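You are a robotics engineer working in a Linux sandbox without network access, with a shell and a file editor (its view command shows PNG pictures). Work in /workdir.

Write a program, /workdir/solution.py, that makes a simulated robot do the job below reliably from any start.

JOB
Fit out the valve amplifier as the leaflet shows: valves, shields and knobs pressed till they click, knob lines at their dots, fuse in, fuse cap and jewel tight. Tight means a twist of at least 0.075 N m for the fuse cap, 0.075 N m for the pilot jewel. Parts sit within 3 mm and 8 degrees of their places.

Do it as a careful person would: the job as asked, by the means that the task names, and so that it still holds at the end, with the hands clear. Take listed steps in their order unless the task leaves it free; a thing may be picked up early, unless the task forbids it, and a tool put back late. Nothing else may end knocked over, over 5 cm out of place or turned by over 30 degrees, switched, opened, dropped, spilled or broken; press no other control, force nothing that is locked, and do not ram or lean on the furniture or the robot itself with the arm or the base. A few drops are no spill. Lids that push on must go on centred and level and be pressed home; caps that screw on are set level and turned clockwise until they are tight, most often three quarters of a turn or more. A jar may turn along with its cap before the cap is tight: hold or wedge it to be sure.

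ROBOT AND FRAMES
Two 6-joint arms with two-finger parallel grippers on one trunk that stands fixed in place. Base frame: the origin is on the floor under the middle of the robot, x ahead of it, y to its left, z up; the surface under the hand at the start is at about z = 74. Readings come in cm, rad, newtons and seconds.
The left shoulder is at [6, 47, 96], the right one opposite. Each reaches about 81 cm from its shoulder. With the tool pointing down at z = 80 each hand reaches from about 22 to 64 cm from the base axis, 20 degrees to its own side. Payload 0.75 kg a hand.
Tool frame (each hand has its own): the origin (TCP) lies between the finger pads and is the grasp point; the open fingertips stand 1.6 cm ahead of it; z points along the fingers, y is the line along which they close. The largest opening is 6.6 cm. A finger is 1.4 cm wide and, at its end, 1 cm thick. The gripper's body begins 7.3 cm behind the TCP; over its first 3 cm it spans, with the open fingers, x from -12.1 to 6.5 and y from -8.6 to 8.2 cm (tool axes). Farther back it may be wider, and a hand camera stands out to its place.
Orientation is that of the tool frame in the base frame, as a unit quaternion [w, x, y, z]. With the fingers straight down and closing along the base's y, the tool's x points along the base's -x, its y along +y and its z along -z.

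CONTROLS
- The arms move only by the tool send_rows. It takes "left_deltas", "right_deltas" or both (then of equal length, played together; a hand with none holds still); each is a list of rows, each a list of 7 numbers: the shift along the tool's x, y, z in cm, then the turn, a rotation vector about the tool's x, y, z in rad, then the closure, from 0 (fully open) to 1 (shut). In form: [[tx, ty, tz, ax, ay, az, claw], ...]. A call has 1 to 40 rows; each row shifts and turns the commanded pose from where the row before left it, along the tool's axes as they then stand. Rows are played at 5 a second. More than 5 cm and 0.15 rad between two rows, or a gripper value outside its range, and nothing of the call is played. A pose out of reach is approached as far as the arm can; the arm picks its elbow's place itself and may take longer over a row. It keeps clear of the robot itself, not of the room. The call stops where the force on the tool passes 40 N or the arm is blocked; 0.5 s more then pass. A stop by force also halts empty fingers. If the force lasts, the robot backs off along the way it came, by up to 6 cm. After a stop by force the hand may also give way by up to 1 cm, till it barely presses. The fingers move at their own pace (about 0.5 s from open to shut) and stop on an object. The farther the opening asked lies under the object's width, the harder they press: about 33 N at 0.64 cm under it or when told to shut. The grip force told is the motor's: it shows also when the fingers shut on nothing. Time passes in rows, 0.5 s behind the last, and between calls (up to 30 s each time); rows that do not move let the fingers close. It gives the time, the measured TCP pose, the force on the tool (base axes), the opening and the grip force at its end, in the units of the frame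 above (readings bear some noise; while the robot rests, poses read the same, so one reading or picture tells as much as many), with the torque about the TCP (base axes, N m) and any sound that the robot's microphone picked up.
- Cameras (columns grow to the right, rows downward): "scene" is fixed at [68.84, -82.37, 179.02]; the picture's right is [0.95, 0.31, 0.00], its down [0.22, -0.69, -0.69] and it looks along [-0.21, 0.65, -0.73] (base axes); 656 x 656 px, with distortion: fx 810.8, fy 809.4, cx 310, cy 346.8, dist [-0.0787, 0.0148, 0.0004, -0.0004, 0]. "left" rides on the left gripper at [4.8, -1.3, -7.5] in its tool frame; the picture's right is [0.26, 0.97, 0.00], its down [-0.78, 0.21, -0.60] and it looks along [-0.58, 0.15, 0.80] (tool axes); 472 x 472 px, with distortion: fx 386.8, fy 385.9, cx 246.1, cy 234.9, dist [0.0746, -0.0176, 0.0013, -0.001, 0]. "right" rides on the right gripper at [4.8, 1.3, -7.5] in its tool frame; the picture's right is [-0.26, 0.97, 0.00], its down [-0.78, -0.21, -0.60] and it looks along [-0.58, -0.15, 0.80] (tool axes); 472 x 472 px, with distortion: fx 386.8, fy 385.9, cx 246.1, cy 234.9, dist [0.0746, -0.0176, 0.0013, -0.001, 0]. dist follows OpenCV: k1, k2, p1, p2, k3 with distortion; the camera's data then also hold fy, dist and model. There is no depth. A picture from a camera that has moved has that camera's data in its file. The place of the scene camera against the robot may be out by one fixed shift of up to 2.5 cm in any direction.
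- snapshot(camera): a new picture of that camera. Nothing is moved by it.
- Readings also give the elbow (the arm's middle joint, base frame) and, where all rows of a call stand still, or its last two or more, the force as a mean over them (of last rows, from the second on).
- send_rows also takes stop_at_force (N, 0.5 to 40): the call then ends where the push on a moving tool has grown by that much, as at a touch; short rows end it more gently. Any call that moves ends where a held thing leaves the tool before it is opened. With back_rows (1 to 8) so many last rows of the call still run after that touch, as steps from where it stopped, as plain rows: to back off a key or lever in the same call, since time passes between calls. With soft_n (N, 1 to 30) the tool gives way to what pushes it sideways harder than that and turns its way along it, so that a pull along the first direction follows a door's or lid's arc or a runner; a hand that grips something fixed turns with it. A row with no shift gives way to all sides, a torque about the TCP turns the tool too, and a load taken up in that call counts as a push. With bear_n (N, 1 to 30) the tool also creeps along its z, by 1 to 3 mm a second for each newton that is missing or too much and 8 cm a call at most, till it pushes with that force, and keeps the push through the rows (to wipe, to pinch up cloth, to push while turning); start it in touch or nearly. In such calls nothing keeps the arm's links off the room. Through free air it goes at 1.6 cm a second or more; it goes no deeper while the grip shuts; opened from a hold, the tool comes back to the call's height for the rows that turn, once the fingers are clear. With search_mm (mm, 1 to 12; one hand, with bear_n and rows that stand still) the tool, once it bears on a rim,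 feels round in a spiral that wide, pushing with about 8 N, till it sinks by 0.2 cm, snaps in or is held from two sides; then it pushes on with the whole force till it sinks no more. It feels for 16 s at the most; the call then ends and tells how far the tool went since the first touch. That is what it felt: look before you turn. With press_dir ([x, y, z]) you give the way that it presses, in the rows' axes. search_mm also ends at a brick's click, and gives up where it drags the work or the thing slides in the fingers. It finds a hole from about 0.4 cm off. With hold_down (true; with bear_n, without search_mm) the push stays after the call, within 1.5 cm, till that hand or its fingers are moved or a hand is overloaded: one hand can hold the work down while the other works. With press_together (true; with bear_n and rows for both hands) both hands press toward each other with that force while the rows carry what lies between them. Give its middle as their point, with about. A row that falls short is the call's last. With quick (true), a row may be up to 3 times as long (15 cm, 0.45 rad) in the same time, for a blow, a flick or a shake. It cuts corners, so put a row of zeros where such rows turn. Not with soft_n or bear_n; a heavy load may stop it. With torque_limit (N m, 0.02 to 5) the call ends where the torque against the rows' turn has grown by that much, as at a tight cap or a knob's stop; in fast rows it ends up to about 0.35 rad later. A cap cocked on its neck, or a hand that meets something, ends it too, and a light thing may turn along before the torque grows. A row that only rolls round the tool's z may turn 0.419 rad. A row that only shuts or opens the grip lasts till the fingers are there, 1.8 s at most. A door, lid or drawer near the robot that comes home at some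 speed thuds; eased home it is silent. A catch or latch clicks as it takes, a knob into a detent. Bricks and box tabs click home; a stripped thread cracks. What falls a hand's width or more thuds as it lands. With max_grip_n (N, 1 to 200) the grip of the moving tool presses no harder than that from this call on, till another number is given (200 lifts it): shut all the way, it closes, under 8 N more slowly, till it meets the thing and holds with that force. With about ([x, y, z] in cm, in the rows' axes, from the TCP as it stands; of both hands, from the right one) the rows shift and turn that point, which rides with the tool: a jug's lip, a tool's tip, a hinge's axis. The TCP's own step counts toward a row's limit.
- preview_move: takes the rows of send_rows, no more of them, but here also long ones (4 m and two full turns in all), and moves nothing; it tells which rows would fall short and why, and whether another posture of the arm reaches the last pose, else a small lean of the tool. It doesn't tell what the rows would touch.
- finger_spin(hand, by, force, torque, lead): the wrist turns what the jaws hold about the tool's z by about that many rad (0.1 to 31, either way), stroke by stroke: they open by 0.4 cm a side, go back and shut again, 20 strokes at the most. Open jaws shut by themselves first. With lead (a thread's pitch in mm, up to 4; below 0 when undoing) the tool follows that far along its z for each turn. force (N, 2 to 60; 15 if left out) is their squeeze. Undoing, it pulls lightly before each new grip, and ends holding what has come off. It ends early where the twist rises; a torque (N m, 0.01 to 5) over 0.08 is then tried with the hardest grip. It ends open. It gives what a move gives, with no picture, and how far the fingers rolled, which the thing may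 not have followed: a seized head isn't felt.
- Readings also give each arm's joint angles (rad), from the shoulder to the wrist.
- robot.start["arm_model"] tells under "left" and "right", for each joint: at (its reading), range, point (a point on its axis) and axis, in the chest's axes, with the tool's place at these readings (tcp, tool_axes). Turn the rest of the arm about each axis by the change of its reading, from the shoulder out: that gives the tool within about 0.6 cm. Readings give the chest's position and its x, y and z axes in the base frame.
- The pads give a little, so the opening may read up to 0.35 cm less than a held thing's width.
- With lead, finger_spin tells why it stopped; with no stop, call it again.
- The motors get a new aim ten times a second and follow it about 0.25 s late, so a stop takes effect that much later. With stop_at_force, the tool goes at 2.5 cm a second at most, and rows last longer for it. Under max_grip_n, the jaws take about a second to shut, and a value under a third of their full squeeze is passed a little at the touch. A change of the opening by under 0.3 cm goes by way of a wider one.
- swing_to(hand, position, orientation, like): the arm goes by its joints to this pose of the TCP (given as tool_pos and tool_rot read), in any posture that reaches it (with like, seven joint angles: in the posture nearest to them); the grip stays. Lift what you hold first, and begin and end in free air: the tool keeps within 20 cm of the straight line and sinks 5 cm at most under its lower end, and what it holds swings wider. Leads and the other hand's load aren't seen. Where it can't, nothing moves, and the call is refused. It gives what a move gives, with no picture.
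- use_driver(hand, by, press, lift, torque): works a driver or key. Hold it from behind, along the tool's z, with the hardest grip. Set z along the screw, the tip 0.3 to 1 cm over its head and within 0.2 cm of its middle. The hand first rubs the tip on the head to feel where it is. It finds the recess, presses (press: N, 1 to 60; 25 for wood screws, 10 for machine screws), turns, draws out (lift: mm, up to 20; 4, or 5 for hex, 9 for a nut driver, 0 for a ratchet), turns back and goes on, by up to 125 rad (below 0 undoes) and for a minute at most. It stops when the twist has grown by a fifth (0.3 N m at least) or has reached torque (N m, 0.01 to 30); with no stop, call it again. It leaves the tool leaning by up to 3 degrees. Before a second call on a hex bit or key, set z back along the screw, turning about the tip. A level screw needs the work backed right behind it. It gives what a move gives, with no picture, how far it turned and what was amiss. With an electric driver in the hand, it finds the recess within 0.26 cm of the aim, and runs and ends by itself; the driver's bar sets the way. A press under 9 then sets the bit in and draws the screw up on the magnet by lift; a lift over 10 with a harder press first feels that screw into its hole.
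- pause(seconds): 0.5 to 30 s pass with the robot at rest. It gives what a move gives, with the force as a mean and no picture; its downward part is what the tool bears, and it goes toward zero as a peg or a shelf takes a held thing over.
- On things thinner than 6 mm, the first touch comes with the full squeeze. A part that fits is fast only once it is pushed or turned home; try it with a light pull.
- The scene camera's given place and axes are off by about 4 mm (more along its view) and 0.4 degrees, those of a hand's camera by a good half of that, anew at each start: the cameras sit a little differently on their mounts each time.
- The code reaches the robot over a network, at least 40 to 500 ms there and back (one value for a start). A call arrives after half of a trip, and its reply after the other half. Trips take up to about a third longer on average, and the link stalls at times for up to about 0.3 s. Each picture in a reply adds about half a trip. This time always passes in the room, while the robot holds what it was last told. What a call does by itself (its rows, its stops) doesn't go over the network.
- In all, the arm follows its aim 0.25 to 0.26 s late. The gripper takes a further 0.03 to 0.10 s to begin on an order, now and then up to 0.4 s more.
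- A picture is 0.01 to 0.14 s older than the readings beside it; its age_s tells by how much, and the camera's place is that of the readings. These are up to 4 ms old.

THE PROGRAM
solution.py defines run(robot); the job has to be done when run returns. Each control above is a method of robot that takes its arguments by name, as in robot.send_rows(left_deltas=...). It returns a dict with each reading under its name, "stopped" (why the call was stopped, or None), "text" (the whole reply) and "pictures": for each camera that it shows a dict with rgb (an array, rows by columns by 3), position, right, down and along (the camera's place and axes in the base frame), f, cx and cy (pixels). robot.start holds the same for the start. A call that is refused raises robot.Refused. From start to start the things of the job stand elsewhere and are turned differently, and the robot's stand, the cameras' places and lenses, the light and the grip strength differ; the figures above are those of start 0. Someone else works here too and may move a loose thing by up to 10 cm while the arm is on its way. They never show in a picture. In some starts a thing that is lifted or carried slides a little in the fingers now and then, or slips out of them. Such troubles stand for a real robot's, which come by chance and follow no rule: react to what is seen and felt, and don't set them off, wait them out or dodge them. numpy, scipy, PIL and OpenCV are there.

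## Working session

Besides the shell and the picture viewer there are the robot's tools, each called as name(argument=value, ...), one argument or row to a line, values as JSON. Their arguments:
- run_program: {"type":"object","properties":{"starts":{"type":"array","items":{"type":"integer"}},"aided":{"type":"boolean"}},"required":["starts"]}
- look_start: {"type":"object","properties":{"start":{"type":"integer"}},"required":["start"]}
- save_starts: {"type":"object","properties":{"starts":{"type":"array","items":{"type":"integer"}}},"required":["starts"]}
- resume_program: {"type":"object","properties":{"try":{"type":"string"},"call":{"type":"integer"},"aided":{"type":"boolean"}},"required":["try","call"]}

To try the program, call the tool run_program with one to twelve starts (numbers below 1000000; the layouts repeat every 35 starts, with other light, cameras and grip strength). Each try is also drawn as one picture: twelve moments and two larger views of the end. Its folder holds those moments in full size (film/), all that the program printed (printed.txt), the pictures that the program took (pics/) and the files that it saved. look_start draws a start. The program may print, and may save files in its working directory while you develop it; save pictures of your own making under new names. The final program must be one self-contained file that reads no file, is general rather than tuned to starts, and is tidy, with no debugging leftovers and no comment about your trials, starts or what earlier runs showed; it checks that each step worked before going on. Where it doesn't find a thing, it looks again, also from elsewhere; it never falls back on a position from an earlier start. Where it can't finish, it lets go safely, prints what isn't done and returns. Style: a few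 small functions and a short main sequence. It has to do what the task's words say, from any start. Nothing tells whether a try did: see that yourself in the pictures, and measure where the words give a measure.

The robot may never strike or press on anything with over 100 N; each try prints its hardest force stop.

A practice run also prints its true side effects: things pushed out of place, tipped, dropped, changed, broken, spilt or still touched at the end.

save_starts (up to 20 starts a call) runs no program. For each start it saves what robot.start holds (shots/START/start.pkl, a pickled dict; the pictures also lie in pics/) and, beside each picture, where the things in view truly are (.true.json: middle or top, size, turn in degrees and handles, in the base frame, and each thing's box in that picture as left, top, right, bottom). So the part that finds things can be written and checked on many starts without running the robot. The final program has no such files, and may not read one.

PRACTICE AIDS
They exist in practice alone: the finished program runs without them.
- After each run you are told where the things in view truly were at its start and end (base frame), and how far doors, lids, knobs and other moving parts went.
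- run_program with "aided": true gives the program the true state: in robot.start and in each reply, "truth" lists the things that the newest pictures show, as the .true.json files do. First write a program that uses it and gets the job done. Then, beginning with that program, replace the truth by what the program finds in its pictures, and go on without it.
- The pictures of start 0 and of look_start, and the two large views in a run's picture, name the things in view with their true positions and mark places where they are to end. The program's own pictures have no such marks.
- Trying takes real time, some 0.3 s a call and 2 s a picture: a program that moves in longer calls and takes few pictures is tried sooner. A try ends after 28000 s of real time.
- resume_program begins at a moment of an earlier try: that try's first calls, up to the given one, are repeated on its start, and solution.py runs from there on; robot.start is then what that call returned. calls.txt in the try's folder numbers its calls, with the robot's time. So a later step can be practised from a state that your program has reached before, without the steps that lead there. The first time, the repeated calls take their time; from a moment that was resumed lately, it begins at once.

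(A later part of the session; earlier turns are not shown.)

```bash
cd /workdir; cat src/k_seat.py src/m_main.py x_dev.py e15.py e20.py
```

```text
# ---------------------------------------------------------------- fitting the parts

PUSHES = {'rectifier': (9, 21), 'power': (9, 21), 'preamp': (12, 21), 'shield': (6, 15), 'knob': (6, 15)}  # N
SPOTS = grid(*[np.arange(-12, 13) * 0.03] * 2, [0])  # where a seat may be, about where it is thought to be
THREAD, TIGHT = 17, 0.17  # full strokes that a thread is long; the torque, in N m, that is beyond the joints' friction


def entry_yaw(world, arm, seat):
    """The yaw at which the held part goes on: a knob's line toward its dot, a screw ready for its first stroke."""
    def best(liking=0.0):
        return best_grasp(world, arm, arm.part, world.seat(seat), arm.hold, True, liking) @ arm.hold

    if seat.kind != 'knob':
        return best() @ turn('z', STROKE / 2 * (seat.kind in SCREWED))
    view, _ = hover(world, arm, world.seat(seat) @ best(5 * abs(wrap(ANGLES))), 2.5)
    line, clear = knob_line(view, view.pose @ inv(view.eye) @ arm.hold)
    LOG('line %d %.2f' % (line / DEG, clear))  #DBG
    arm.hold = arm.hold @ turn('z', line * (clear > 0.4))
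    return best(5 * abs(wrap(ANGLES)) + 2 * (ANGLES > 0))


def stroke(arm, axis, tool, start, end, force=0.0, **options):
    """Turn a tool pose about an upright axis from one angle to another; False if the hand was stopped."""
    angles = np.linspace(start, end, 2 + int(abs(end - start) / 0.1))[1:]
    path = arm.joints(axis @ turn('z', angles) @ inv(axis) @ tool)
    return arm.follow([q + arm.push(q, force) for q in path], 1.5, False, **options)


def thread_caught(arm, axis):
    """Give a cap its first stroke and try it with a light pull."""
    stroke(arm, axis, arm.pose, 0.0, -STROKE, 3.0)
    aim, height = arm.aim, arm.pose[2, 3]
    arm.send([arm.joints(shift(z=0.4) @ arm.pose) + arm.lag[0] * (np.arange(6) == 1) - arm.push(arm.q, 3.0)], 2)
    risen = arm.pose[2, 3] - height
    LOG('pull %.2f' % risen)  #DBG
    arm.send([aim])
    return risen < 0.25 and arm.holding


def insert(world, arm, seat):
    """Bring the held part over its seat and push it in; if it lands on the rim, try the likeliest other spot."""
    part, rim, yaw = arm.part, seat.rim - seat.foot, entry_yaw(world, arm, seat)
    over, arm.heard = SHAPES['preamp'].height + 0.2 if seat.kind == 'shield' else rim, ''
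    odds, height, drift, astray = np.exp(-(norm(SPOTS, axis=1) / 0.19) ** 2), rim, np.zeros(3), 0
    for k in range(24):
        if k % 8 == 0 or height < rim - 0.3:
            _, tool = hover(world, arm, world.seat(seat) @ yaw, over + 0.9)
            arm.settle(shift(z=over + 0.4) @ tool, 0.07, 3)
        spot = SPOTS[(np.exp(-(norm(SPOTS - SPOTS[:, None], axis=-1) / 0.09) ** 2) @ odds).argmax()] - drift
        aim = shift(*spot) @ tool
        arm.line(shift(z=rim + 0.4) @ aim, 0.6)
        arm.settle(shift(z=rim + 0.35) @ aim, 0.06, 3)
        x, y, height = lower(arm, aim, rim, *PUSHES.get(seat.kind, (3, 3)))
        LOG('peck', k, '%.0f,%.0f,%.0f' % (10 * (spot[0] + x), 10 * (spot[1] + y), 10 * height), arm.heard)  #DBG
        if arm.clicked or (seat.kind == 'fuse' and height < 0.6) or (
                seat.kind in SCREWED and height < rim - 0.15 and thread_caught(arm, world.seat(seat))):
            part.pose, part.seat = world.seat(seat), seat
            return let_go(arm)
        odds *= 1 - 0.85 * np.exp(-(norm(SPOTS - spot - [x, y, 0], axis=1) / 0.08) ** 2)
        drift, astray = 0.6 * drift + 0.4 * np.clip([x, y, 0], -0.2, 0.2), astray + (height < rim - 0.5)
        if not (arm.holding and arm.line(shift(z=rim + 0.4 - height) @ arm.pose, 0.6)) or astray > 3:
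            break
    raise Trouble(f'the {part.kind} did not go in')


def take_hold(world, part):
    """The arm that best turns a seated part, brought before it, and the tool's pose in the middle of a stroke."""
    holds = all_holds(part.kind)
    holds = holds[holds[:, 2, 2] < -0.35]
    costs = np.array([grasp_costs(world, arm, part, part.pose, holds, True, True) for arm in world.arms.values()])
    costs = costs + maximum_filter1d(costs, 3, mode='wrap').clip(max=50)
    if costs.min() == np.inf:
        raise Trouble(f'no room to turn the {part.kind}')
    hand, hold, yaw = np.unravel_index(costs.argmin(), costs.shape)
    arm, tool = list(world.arms.values())[hand], part.pose @ YAWS[yaw] @ inv(holds[hold])
    travel(world, arm, tool @ shift(z=-BACK), open_width(part))
    drift = arm.pose @ arm.rig.eye(arm.hand) @ inv(arm.look().pose)
    if not arm.line(drift @ tool):
        raise Trouble('the hand met something')
    arm.part, arm.hold, arm.heard = part, holds[hold], 'snap'
    return arm, drift @ part.pose, drift @ tool


def twist(arm, axis, tool, angle, squeeze=200):
    """Grip a seated part and turn it by one stroke; gives the torque that it held against that."""
    now = inv(axis) @ arm.pose @ inv(tool) @ axis
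    stroke(arm, axis, tool, np.arctan2(now[1, 0], now[0, 0]), -angle / 2)
    arm.settle(axis @ turn('z', -angle / 2) @ inv(axis) @ tool, 0.1, 3)
    arm.grip(max_grip_n=squeeze)
    if not arm.holding:
        raise Trouble(f'the fingers missed the {arm.part.kind}')
    before=arm.pose  #DBG
    stroke(arm, axis, tool, -angle / 2, angle / 2, 3.0, rest=2)
    torque = arm.reply[arm.hand + '_wrist_torque'][2]
    p1,o1=arm.pose,arm.opening  #DBG
    if not arm.clicked:
        press_again(arm, axis @ turn('z', angle / 2) @ inv(axis) @ tool)
    arm.grip(open_width(arm.part))
    W.tw.append('%d:%d%s' % (norm(gap(before, p1)[3:]) / DEG, 100*(torque - arm.reply[arm.hand + '_wrist_torque'][2]), '' if o1>1.5 else 'X'))  #DBG
    return torque - arm.reply[arm.hand + '_wrist_torque'][2]


def press_again(arm, tool):
    """Seat a knob that has popped off its catch."""
    for lift in (0.0, 0.3, 0.5):
        arm.settle(shift(z=lift) @ tool, 0.1, 2)
        lower(arm, tool, 1.0, 15, 15)
        LOG('again', lift, arm.heard)  #DBG
        if arm.clicked:
            return
    arm.line(shift(z=LIFT) @ tool, 0.6)
    arm.part.seat = arm.part.pose = None
    raise Trouble('the knob came off')


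def tighten(world, part):
    """Screw a cap down in long strokes, then in short ones till it holds against the fingers."""
    arm, axis, tool = take_hold(world, part)
    torques = [0.0, 0.0]
    while len(torques) < 34:
        torques.append(twist(arm, axis, tool, -STROKE if part.strokes < THREAD else -STROKE / 2))
        part.strokes += 1
        if part.strokes > THREAD and np.median(torques[-3:]) > TIGHT:
            LOG('twists', *W.tw); W.tw = []  #DBG
            return let_go(arm)
    LOG('twists', *W.tw); W.tw = []  #DBG
    raise Trouble(f'the {part.kind} does not come tight')


def point_at_dot(world, part):
    views = []
    for _ in range(6):
        views = [look_at(world, part.middle, 18, views)]
        if views[0] is None:
            break
        line, clear = knob_line(views[0], fit(part.shape, part.pose, views, part.pose, [0.1, 0.1, 0.05, 0, 0, 0])[0])
        LOG('dot %.0f %.2f' % (line / DEG, clear), views[-1].labels, true_yaw(part))  #DBG
        if clear > 0.4 and abs(line) < 4.5 * DEG:
            return
        if clear > 0.4:
            arm, axis, tool = take_hold(world, part)
            count = 1 + int(abs(line) / (35 * DEG))
            for _ in range(count):
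                twist(arm, axis, tool, -line / count, 12)
            LOG('twists', *W.tw, arm.heard); W.tw = []  #DBG
            let_go(arm)
    raise Trouble('the knob does not point at its dot')


# ---------------------------------------------------------------- the job

def explore(world):
    views = find_chassis(world)[-1:] + calibrate(world, 'right', 5) + calibrate(world, 'left', 4)
    for x, y in ((-26, 14), (-30, 0), (-20, 20), (-26, -8)):
        views += filter(None, [look_at(world, (world.rig.chassis() @ shift(x, y, -4))[:3, 3], 30)])
    find_furniture(world, views)
    spots = bench(world, 0.33)
    survey(world, spots[spots[:, 2] < PLATE], 29, views)


def check_chassis(world):
    """Find the chassis anew, since work on it may have shifted it."""
    rig, before = world.rig, world.rig.chassis()
    rig.spread[24:, 24:] += np.diag([0.6, 0.6, 0.04]) ** 2
    view = look_at(world, (before @ shift(-2, -4))[:3, 3], 25, (), ['right'], True)
    if not (view and view.labels):
        rig.spread[24:, 24:] += np.diag([3, 3, 0.2]) ** 2
        find_chassis(world)
    LOG('chassis', (gap(before, rig.chassis()) * [10, 10, 10, 57, 57, 57])[[0, 1, 5]].round(1))  #DBG
    for part in world.parts:
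        if part.seat:
            part.pose = world.seat(part.seat)


def search(world):
    """Look for missing parts, first about the place where one was last seen and then everywhere."""
    spots = bench(world, 0.33)
    if world.lost_at is not None:
        survey(world, spots[norm((spots - world.lost_at)[:, :2], axis=1) < 13], 24)
    survey(world, spots, 22)
    world.lost_at = None
    LOG('searched', dict(missing(world)), [(p.kind, round(p.score, 2), miss(world, p)) for p in world.parts[-2:]])  #DBG


def choose_part(world, seat):
    """The loose part that is easiest to get into a seat, with whatever stood in its way moved aside."""
    if not world.loose(seat.kind):
        raise Trouble(f'no loose {seat.kind} was found')
    part = min(world.loose(seat.kind), key=lambda part: pick_costs(world, part).min())
    for _ in range(3):
        other = blocker(world, part)
        if other:
            LOG('aside', other.kind)  #DBG
            arm, hold, stop = plan_aside(world, other, part.middle)
            pick(world, arm, other, hold)
            set_down(world, arm, [stop])
    return part


def fetch(world, seat):
    """Get a part of the right kind into a seat, by way of other places and the other hand if need be."""
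    part = choose_part(world, seat)
    for _ in range(5):
        cost, arm, hold, stop = plan(world, part, seat)
        if cost == np.inf:
            raise Trouble(f'no way to take the {part.kind} to its seat')
        upright_knob = stop is None and part.kind == 'knob' and part.pose[2, 2] > 0.5
        pick(world, arm, part, *knob_hold(world, arm, part, seat) if upright_knob else [hold])
        if stop is None:
            return insert(world, arm, seat)
        set_down(world, arm, [stop])
    raise Trouble(f'the {part.kind} did not get to its seat')


def fill(world, seat):
    """Fit one part, starting afresh after a mishap; False if it can't be done."""
    for attempt in range(5):
        try:
            if attempt:
                empty_hands(world)
                check_chassis(world)
            if missing(world) and (world.lost_at is not None or not world.loose(seat.kind)):
                search(world)
            if not world.seated(seat):
                fetch(world, seat)
            if seat.kind in SCREWED:
                tighten(world, world.seated(seat))
                check_chassis(world)
            if seat.kind == 'knob':
                point_at_dot(world, world.seated(seat))
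            return True
        except Trouble as trouble:
            print(f'{trouble}; trying again')
            LOG('TROUBLE', trouble)  #DBG
            if 'no way to' in str(trouble) or W.n > 1900: break  #DBG
    return False


import pickle,time,os
np.set_printoptions(linewidth=220,suppress=True,precision=2)
_f=None
def LOG(*a):
    global _f
    _f=_f or open('log.txt','w');print('[%d %.0fs]'%(W.n,time.process_time()),*a,file=_f,flush=True)
class W:
    tw=[];n=0;T={};pics=0;last=None;world=None
    def __init__(s,r): s.r=r;s.start=r.start;s.Refused=r.Refused;s.note(r.start);pickle.dump(r.start,open('start.pkl','wb'))
    def note(s,r):
        if r.get('truth'): W.last=r['truth']
        for t in r.get('truth',[]): W.T[(t['name'],tuple(t['centre']))]=t
    def __getattr__(s,k):
        f=getattr(s.r,k)
        def g(**kw):
            r=f(**kw);W.n+=1;s.note(r)
            if r.get('stopped') and 'torque grew' not in r['stopped']: LOG('STOP',r['stopped'][:200])
            odd=[l[:260] for l in r.get('text','').split('\n') if l and not l.startswith(('time','left','right','chest','truth','heard','stopped','age','pic','camera','{',' '))]
            if odd and k!='snapshot' and not r.get('stopped'): LOG('TEXT',k,odd[:3])
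            if r.get('heard'): LOG('HEARD',r['heard'])
            return r
        return g
def note_picture(a,picture,view,tag=''):
    w=W.world
    with open('pics.pk','ab') as f: pickle.dump(dict(tag=tag,h=a.hand,pic={**picture,'rgb':cv2.imencode('.png',picture['rgb'])[1]},pose=view.pose,q=view.q,x=a.rig.x.copy(),eye=view.eye,opening=a.opening,truth=W.last,n=W.n,labels=view.labels,
        held=a.part and (a.part.kind,a.hold),parts=[(p.kind,p.pose,p.seat and tuple(p.seat)) for p in w.parts],rack=w.rack,leaflet=w.leaflet),f)
    LOG('pic',W.pics,a.hand,view.pose[:3,3].round(0),a.q.round(1),view.labels,getattr(view,'shot',np.zeros(0)).round(1));W.pics+=1
def truth(name,near=None):
    c=[t for t in W.T.values() if name in t['name']]
    return min(c,key=lambda t:norm(np.array(t['centre'][:2])-near[:2])) if near is not None else c
def now(name,near):
    c=[t for t in W.last or [] if name in t['name']]
    return min(c,key=lambda t:norm(np.array(t['centre'])-near)) if c else None
def dump(): pickle.dump(list(W.T.values()),open('truth.pkl','wb'))
NAME={'rectifier':'rectifier','power':'power valve','preamp':'preamp','shield':'shield','fuse':'glass fuse','cap':'fuse cap','jewel':'jewel','knob':'knob'}
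def to_true(world):
    ch=truth('chassis')
    return shift(*ch[0]['centre'])@turn('z',ch[0]['yaw']*DEG)@inv(world.rig.chassis()) if ch else np.eye(4)
def miss(world,part,pose=None,local=False):
    pose=to_true(world)@(part.pose if pose is None else pose);m=(pose@shift(z=part.shape.height/2))[:3,3];t=now(NAME[part.kind],m)
    if not t or norm(m-t['centre'])>2: return None
    e=(m-t['centre'])*10
    return 'e%.0f,%.0f,%.0f'%tuple(pose[:3,:3].T@e if local else e)+' t%.0f/%s'%(np.arccos(pose[2,2].clip(-1,1))/DEG,t.get('tilt'))
def save_state(world,name):
    pickle.dump(dict(x=world.rig.x,spread=world.rig.spread,mount=world.rig.mount,rack=world.rack,leaflet=world.leaflet,parts=[(p.kind,p.pose,p.seat and tuple(p.seat)) for p in world.parts],T=W.T,
        arms={h:(a.lag,a.aim,a.claw) for h,a in world.arms.items()}),open(name+'.ck','wb'));LOG('CHECKPOINT',name)
def load_state(world,f):
    d=pickle.load(open(f,'rb'));r=world.rig;r.x,r.spread,r.mount,world.rack,world.leaflet=d['x'],d['spread'],d['mount'],d['rack'],d['leaflet'];W.T.update(d['T'])
    for k,p,s,*t in d['parts']: world.parts.append(Part(k,p));world.parts[-1].seat=Seat(*s) if s else None;world.parts[-1].score=0
    for h,a in world.arms.items(): a.lag,a.aim,a.claw=d['arms'][h]
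def trace():
    import traceback;LOG('EXC'," ".join(l for l in traceback.format_exc().split("\n")[-9:] if "^^" not in l and "~~" not in l)[-420:])
def resumed(robot,run,name):
    robot=W(robot);here=robot.start;robot.start=pickle.load(open(f'/workdir/runs/{run}/start.pkl','rb'));pickle.dump(robot.start,open('start.pkl','wb'));W.world=world=World(robot)
    for a in world.arms.values(): a.note(here);a.heard=''
    load_state(world,f'/workdir/runs/{run}/{name}.ck');return world
def true_yaw(part):
    t,ch=now('knob',part.middle),now('chassis',part.middle)
    return 'true %d'%((t['yaw']-ch['yaw']+180)%360-180) if t and ch and norm(t['centre']-part.middle)<2 else ''
SV=[]
_send=Arm.send
def send(self,aims,rest=1,**o):
    import sys
    q0,a0=self.q,self.aim;r=_send(self,aims,rest,**o);f=sys._getframe(1)
    SV.append(dict(n=W.n,h=self.hand,q0=q0,a0=a0,aims=np.array(aims),q=self.q,ok=r,rest=rest,by=[f.f_code.co_name,f.f_back.f_code.co_name,f.f_back.f_back.f_code.co_name],part=self.part and self.part.kind,F=self.reply[self.hand+'_contact_force'],T=self.reply[self.hand+'_wrist_torque'],goal=f.f_locals.get('q'),t=self.reply['time'],J=self.reply.get(self.hand+'_joint angles'),P=self.reply[self.hand+'_tool_pos'],R=self.reply[self.hand+'_tool_rot']))
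    return r
Arm.send=send
def dump(): pickle.dump(list(W.T.values()),open('truth.pkl','wb'));pickle.dump(SV,open('sv.pkl','wb'))
def run(robot):
    robot=W(robot);W.world=world=World(robot)
    try:
        explore(world);LOG('found',dict(missing(world)),[(p.kind[:3],round(float(p.score),2)) for p in world.parts[-4:]]);save_state(world,'s')
        for i,seat in enumerate(SEATS):
            LOG('=====',i,seat.kind)
            if not fill(world,seat):
                LOG('FAILED');W.fails=getattr(W,'fails',0)+1
                if W.fails>1 or W.n>1500 or any(a.part for a in world.arms.values()): break
            save_state(world,'s%d'%i)
        for arm in world.arms.values(): go(world,arm,home_pose(arm.hand))
        W.last=robot.snapshot(camera='scene').get('truth');LOG('END')
    except Exception: trace()
    finally: dump()
def run(robot):
    world=resumed(robot,'036_start5','s')
    try:
        for i,seat in list(enumerate(SEATS))[0:1]:
            LOG('=====',i,seat.kind);fill(world,seat)
        arm=world.arms['right'];f=lambda v:' '.join('%4.0f'%x for x in v*1e3)
        T=shift(*shoulder('right')[:2],0)@turn('z',.6)@shift(64,0,97)@turn('y',np.pi-.45)
        for k in range(3):
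            go(world,arm,shift(z=4)@T);arm.line(T);LOG('lag',f(arm.aim-arm.q));arm.line(shift(z=2)@T);LOG('lag',f(arm.aim-arm.q))
            A=forward('right',arm.aim);q=arm.q
            r=world.robot.swing_to(hand='right',position=A[:3,3].tolist(),orientation=np.roll(Rotation.from_matrix(A[:3,:3]).as_quat(),1).tolist(),like=arm.reply['right_joint angles'])
            t0=arm.reply['time'];arm.note(r);LOG('swing',r['time']-t0,f(arm.q-q),'lag',f(arm.aim-arm.q))
        LOG(r['text'])
    except Exception: trace()
    finally: dump()
```

```bash
cd /workdir; export OMP_NUM_THREADS=1; python st.py 036 2>&1 | head -70; cat lg.py; cat mock.py; cat mo.sh; cat ed.py
```

```text
rectifier calls 55 | H n27 sc0.29 xy50/90 1.4/5.0 >4:7 | S n27 sc0.33 xy50/90 2.2/5.2 >4:6 
   pecks 0 1 1 1 1 1 1 1 1 1 1 2
power calls 55 | H n42 sc0.31 xy50/90 1.2/3.0 >4:2 | S n49 sc0.39 xy50/90 3.0/4.5 >4:7 
   pecks 1 1 1 1 1 1 1 1 1 1 1 1 1 1 1 1 1 1 1 1 1 3
preamp calls 33 | H n40 sc0.39 xy50/90 1.0/4.3 >4:3 | S n48 sc0.39 xy50/90 2.1/5.0 >4:9 
   pecks 0 0 1 1 1 1 1 1 1 1 1 1 1 1 1 1 1 1 1 1 1 1 1 1 1 1 1 1 1 1 1 4 4
shield calls 59 | H n87 sc0.28 xy50/90 2.2/8.6 >4:39 | S n58 sc0.30 xy50/90 3.0/8.5 >4:16 
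   pecks 0 1 1 1 1 1 1 1 1 1 1 2 2 2 3 3 4 4 4 5 5 6 7 9 11 13 14 15 27 28
fuse calls 41 | H n17 sc0.43 xy50/90 2.0/4.4 >4:5 | S n13 sc0.39 xy50/90 1.4/5.4 >4:3 
   pecks 1 1 1 1 1 2 3 14 14
cap calls 187 | H  | S n1 sc0.51 xy50/90 3.0/3.0 >4:0 
   pecks 1 1 2 2 2 3 7 9 37
jewel calls 189 | H  | S  
   pecks 1 1 1 1 1 1 2 3 5
knob calls 44 | H n69 sc0.41 xy50/90 1.4/17.6 >4:25 | S n30 sc0.39 xy50/90 2.2/16.7 >4:5 
   pecks 1 1 1 1 1 1 1 1 1 1 1 1 1 1 1 1 1 1 1 2 2 2 2 2 2 2 2 2 2 5 18 22
9 the cap is in the way and cannot be moved
8 the knob does not point at its dot
7 the preamp is no longer where it was
6 the rectifier is no longer where it was
6 something is in the way of the shield
5 the knob came off
5 the shield did not go in
5 something is in the way of the power
4 the arm was stopped on its way
4 no loose cap was found
4 the shield is no longer where it was
4 the fingers missed the jewel
3 the fingers missed the cap
3 the jewel is no longer where it was
2 no way to take the cap to its seat
2 the fingers missed the knob
2 the jewel does not come tight
1 the fingers missed the preamp
1 the knob did not go in
1 the knob is no longer where it was
1 the fingers missed the rectifier
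1 the fuse did not go in
1 the jewel did not come up
1 the jewel did not go in
1 the fingers missed the power
1 the cap did not go in
1 the fingers missed the shield
1 no way to take the shield to its seat
1 the fingers missed the fuse
1 the power is no longer where it was
1 the preamp did not go in
import sys,re,glob
for d in sorted(glob.glob('/workdir/runs/%s*'%sys.argv[1])) if '_' not in sys.argv[1] else ['/workdir/runs/'+sys.argv[1]]:
    rows=[''];n=0
    for l in open(d+'/log.txt'):
        m=re.match(r'\[(\d+) (\d+)s\] (.*)',l);t=m.group(3) if m else l.rstrip()
        if m: n,cpu=m.group(1),m.group(2)
        if re.match(r'pic |  f |CHECKP|HEARD (snap|pop)$',t): continue
        t=re.sub(r'STOP stopped in row (\d+) \((.)\w+ hand\): the (held thing|force|arm)[^;]*',r'STOP\1\2 \3',t);t=re.sub(r'^(leads .*|chassis \[ ?(-?0\.\d? *){3}\])$','',t);t=re.sub(r'(searched .*?) \[.*, \((.*)\)\]',r'\1 \2',t).replace('is no longer where it was','GONE')
        if not t: continue
        t=re.sub(r' +',' ',t).replace('. ',' ').replace('.]',']').replace('[ ','[').replace('-0 ','0 ').replace('-0]','0]').replace('-0,','0,').replace('np.float64','').replace('sight 0','S').replace('hold 0','H').replace('peck ','p').replace('route ','').replace('; the commanded pose is now the measured one','').replace(' None','')
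        if t.startswith('grip') and len(sys.argv)<4: continue
        if t.startswith('====='): rows.append('%s@%s'%(t[6:],n))
        else: rows[-1]+=' | '+t
    print('##',d[14:],n,'calls',cpu,'s')
    mode=sys.argv[2] if len(sys.argv)>2 else 'odd'
    for r in rows:
        if mode=='all' or re.search(mode if mode!='odd' else r'TROUBLE|FAILED|EXC|STOP|HEARD|p[3-9] |S\.1|H\.[01]|found \{\'',r): print(r[:1500])
"""Kinematic stand-in for the robot: catches crashes before a real run."""
import pickle,sys,os,numpy as np
os.makedirs('/tmp/mock',exist_ok=True);src=open('/workdir/solution.py').read();os.chdir('/tmp/mock');os.system('rm -f pics.pk')
G={};exec(compile(src,'solution.py','exec'),G);globals().update({k:v for k,v in G.items() if k[0]!='_'})
import glob,json
class Mock:
    class Refused(Exception): pass
    def __init__(s,n):
        s.start=pickle.load(open(f'/workdir/shots/{n}/start.pkl','rb'));s.T={h:read_pose(s.start,h) for h in SIDE};s.o={h:6.6 for h in SIDE}
        s.start['truth']=sum([json.load(open(f))['things'] for f in glob.glob(f'/workdir/shots/{n}/pics/*.true.json')],[])
        s.m={h:inv(s.T[h])@camera_pose(s.start['pictures'][h]) for h in SIDE};s.n=0
    def reply(s):
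        r=dict(s.start,stopped=None)
        for h in SIDE: r[h+'_tool_pos']=s.T[h][:3,3];r[h+'_tool_rot']=np.roll(Rotation.from_matrix(s.T[h][:3,:3]).as_quat(),1);r[h+'_opening']=s.o[h];r[h+'_wrist_torque']=[0,0,.3*(s.o[h]<2.3)]
        return r
    def send_rows(s,**k):
        w=G['W'].world;out={};T0=dict(s.T)
        for h in SIDE:
            for r in k.get(h+'_deltas',[]):
                assert norm(r[:3])<=5 and norm(r[3:6])<=.15,r
                s.T[h]=s.T[h]@step(r[:6]);s.o[h]=6.6*(1-r[6]);a=w.arms[h]
                if r[6]==1:
                    p=a.part or min((p for p in w.parts if p.pose is not None),key=lambda p:norm(p.middle-s.T[h][:3,3]));s.o[h]=p.shape.thickness-.1
        f=sys._getframe()
        while f and f.f_code.co_name!='lower': f=f.f_back
        if f and f.f_locals['miss'][2]<.5 and f.f_locals['firm']>3: out['heard']='snap'
        if f and f.f_locals['miss'][2]<0.1: s.T=T0
        if k.get('torque_limit'):
            s.n+=1
            if s.n%8>4: out['stopped']='the torque'
        return dict(s.reply(),**out)
    def snapshot(s,camera):
        C=s.T[camera]@s.m[camera];return dict(s.reply(),pictures={camera:dict(s.start['pictures'][camera],position=C[:3,3],right=C[:3,0],down=C[:3,1],along=C[:3,2])})
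if __name__=='__main__':
    run=glob.glob(f'/workdir/runs/02[23]_start{sys.argv[1]}')[0];m=Mock(int(sys.argv[1]));ch=[t for t in m.start['truth'] if 'chassis' in t['name']][0]
    *P,rack,leaf=pickle.load(open(run+'/found.pkl','rb'))
    G['find_board']=lambda *a:(1,np.r_[ch['centre'][:2],ch['yaw']*DEG]);G['Rig'].learn=lambda s,v,*a:setattr(v,'labels',9) or 9
    def ff(w,v): w.rack,w.leaflet=rack,leaf
    def fp(w,*a):
        if not w.parts: w.parts=[G['Part'](*p) for p in P]
        for p in w.parts: p.score=1
    G['find_furniture'],G['find_parts']=ff,fp;G['fit']=lambda s,pose,*a,**k:(pose,.6);G['paint']=lambda *a:0;G['knob_line']=lambda *a:(np.random.choice([0,0,1.5]),1)
    tc=G['thread_caught'];G['thread_caught']=lambda *a:tc(*a) or True
    G['Arm'].LAG*=0;G['Arm'].LAG_PLAY*=0
    G['run'](m);print(open('log.txt').read())
export OMP_NUM_THREADS=1; sh mk.sh $1; python mock.py $2 > /dev/null; mkdir -p runs/mock_1; cp /tmp/mock/log.txt runs/mock_1/; python lg.py mock_1 ${3:-odd} | cut -c1-${4:-400}
import re
def sub(f,old,new,n=1):
    f='/workdir/src/'+f+'.py';s=open(f).read();assert s.count(old)>=1,(f,old);assert n==0 or s.count(old)==n,(f,old,s.count(old));open(f,'w').write(s.replace(old,new))
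def redef(f,name,new):
    """replace a top-level function (or a method if name starts with a dot)"""
    f='/workdir/src/'+f+'.py';s=open(f).read();ind='    ' if name[0]=='.' else '';name=name.lstrip('.')
    m=re.search(r'^%sdef %s\(.*?(?=\n\n+%s[^ \n]|\n\n+[^ \n]|\n*\Z)'%(ind,name,ind),s,re.S|re.M);assert m,(f,name)
    open(f,'w').write(s[:m.start()]+new.strip('\n')+s[m.end():])
```

```bash
cd /workdir; cat t60.py bm.py t62.py; ls /tmp/b_* ; ls runs | tail -32; du -sh runs; df -h . | tail -1
```

```text
from pv import *
# collect all sight / hold pictures into one compact benchmark
out=[]
for run in sorted(os.listdir('runs')):
    if not (run[:3] in sys.argv[1:] and os.path.exists(f'runs/{run}/pics.pk')): continue
    E=list(entries(run))
    tr=pickle.load(open(f'runs/{run}/truth.pkl','rb'))
    for i,t in picnos(run,r'\] (hold|sight|dot|line) '):
        if i>=len(E): continue
        e=dict(E[i]);e['log']=t;e['run']=run;e['i']=i;e['what']=t.split()[0];e['ch0']=[t for t in tr if 'chassis' in t['name']][0]
        if e['what']!='line': out.append(e)
    print(run,len(out))
    pickle.dump(out,open(f'/tmp/b_{run}.pk','wb'));out=[]
from ld import *
import re
NAME={v:k for k,v in KIND.items()}
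def bench_items(what,kinds=None,pat='*'):
    for f in sorted(glob.glob(f'/tmp/b_{pat}.pk')):
        for e in pickle.load(open(f,'rb')):
            if e['what']!=what: continue
            w=world_at(e['run'],e);T=w.rig.tool(e['h'],e['q'])
            if what=='hold': kind=e['held'][0];part=None
            else:
                c=(T@shift(z=BACK)@PAD)[:3,3] if what=='sight' else e['pose'][:3,3]+18*e['pose'][:3,2]
                part=min((p for p in w.parts if p.pose is not None and (what=='sight')==(not p.seat)),key=lambda p:norm(p.middle-c));kind=part.kind
            if kinds and kind not in kinds: continue
            ch=[t for t in e['truth'] if 'chassis' in t['name']];ch=e['ch0']
            M=w.rig.chassis()@inv(shift(*ch['centre'])@turn('z',ch['yaw']*DEG))
            mid=(e['pose']@inv(e['eye'])@e['held'][1]@shift(z=SHAPES[kind].height/2))[:3,3] if what=='hold' else part.middle
            c=[(norm(place(M,[t['centre']])[0]-mid),k) for k,t in enumerate(e['truth']) if NAME[kind] in t['name']]
            t=e['truth'][min(c)[1]] if c and min(c)[0]<3 else None
            yield e,w,T,kind,part,t,(place(M,[t['centre']])[0] if t else None)
def tile(ims,n=5):
    while len(ims)%n: ims.append(ims[0]*0)
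    return np.vstack([np.hstack(ims[i:i+n]) for i in range(0,len(ims),n)])
from bm import *
def scan(shape, poses, shifts, views, solids=()):
    scores = np.zeros((len(poses), len(shifts)))
    for view in views:
        for score, pose in zip(scores, poses):
            points, ways = shape.edges(pose, view.pose[:3, 3])
            if len(solids):
                seen=~hidden(view,points,solids);points,ways=points[seen],ways[seen]
            score += view.sample(view.coarse, points + shifts[:, None], view.across(points, ways)[2]).sum(1) / (len(points) + 10) / 128
    return scores / len(views)
def hold_search(shape,hold,views,K=5):
    mid=hold@shift(z=shape.height/2);M=shift(*mid[:3,3])
    st=min(0.12,0.25/shape.height);A=np.arange(-1.0,1.01,st)
    sh=grid(np.arange(-1.5,1.51,.1),[0],np.arange(-1.5,1.51,.1))
    poses=PAD@turn('y',A)@inv(PAD)@hold
    S=scan(shape,poses,sh,views)
    # must be between the pads
    loc=(inv(poses)[:,None]@np.c_[PAD[:3,3]-sh,np.ones(len(sh))][None,...,None])[...,0]
    ok=(np.hypot(loc[...,0],loc[...,1])<1.2)&(loc[...,2]>-.5)&(loc[...,2]<shape.height+.7)
    dev=np.sqrt(A[:,None]**2/.3**2+(sh**2).sum(1)/.8**2)
    pen=0.03*np.log1p((3*dev)**2)/np.log(10)
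    S=np.where(ok,S-pen,-9);out=[]
    for k in range(K):
        i,j=np.unravel_index(S.argmax(),S.shape);s0=S[i,j]
        p,s=fit(shape,shift(*sh[j])@poses[i],views,shift(*sh[j])@poses[i]@shift(z=shape.height/2)@inv(shift(*poses[i][:3,3]))@inv(poses[i]@inv(shift(*poses[i][:3,3])))*1 if 0 else PAD,[.12,.03,.12,0,.04,0])
        out.append((s-pen[i,j],s,s0,p,A[i]))
        S[np.ix_(abs(A-A[i])<.25,norm(sh-sh[j],axis=1)<.35)]=-9
    return sorted(out,key=lambda o:-o[0])
def far(shape,a,b):
    P=[[0,0,0],[0,0,shape.height]];return norm(place(a,P)-place(b,P),axis=1).max()
if __name__=='__main__':
  ims=[];R=[]
  for e,w,T,kind,part,t,c in bench_items('hold'):
    v=mkview(e).moved(e['eye']);shape=SHAPES[kind];h=e['held'][1];t0=time.time()
    near = fit(shape, h, [v], PAD, [0.15, 0.03, 0.15, 0, 0.02, 0]);f = fit(shape, h, [v], PAD, [0.45, 0.03, 0.45, 0, 0.1, 0], rounds=5)
    old=f if f[1]>near[1]+.1 else near
    out=hold_search(shape,h,[v]);b=out[0];d=far(shape,b[3],old[0])
    rival=max([o[0] for o in out if far(shape,o[3],b[3])>.4],default=0)
    R.append((e['run'],e['i'],kind,old,out))
    if d>.3:
        print(len(ims),e['run'][9:],e['i'],kind,'old %.2f new %.2f/%.2f rival %.2f d %.1f'%(old[1],b[0],b[1],rival,d),'%.1fs'%(time.time()-t0))
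        ims.append(label(crop(v,(b[3]@shift(z=shape.height/2))[:3,3],max(2.3,shape.height*.62),260,[(shape,old[0],(255,0,0)),(shape,b[3])]),len(ims)))
  print(len(R));pickle.dump(R,open('/tmp/R.pk','wb'));save(tile(ims[:42],7))
/tmp/b_036_start11.pk
/tmp/b_036_start14.pk
/tmp/b_036_start16.pk
/tmp/b_036_start20.pk
/tmp/b_036_start28.pk
/tmp/b_036_start4.pk
/tmp/b_036_start5.pk
/tmp/b_036_start7.pk
034_start25
034_start26
034_start28
034_start29
034_start30
034_start31
034_start32
034_start33
035_start1
036_start1
036_start11
036_start14
036_start16
036_start20
036_start24
036_start28
036_start29
036_start33
036_start4
036_start5
036_start7
037_start29
037_start5
037_start7
038_start5
039_start5
040_start5
041_start5
042_start5
043_start5
044_start5
mock_1
1.2G	runs
/dev/vda        252G  2.9G   79G   4% /
```

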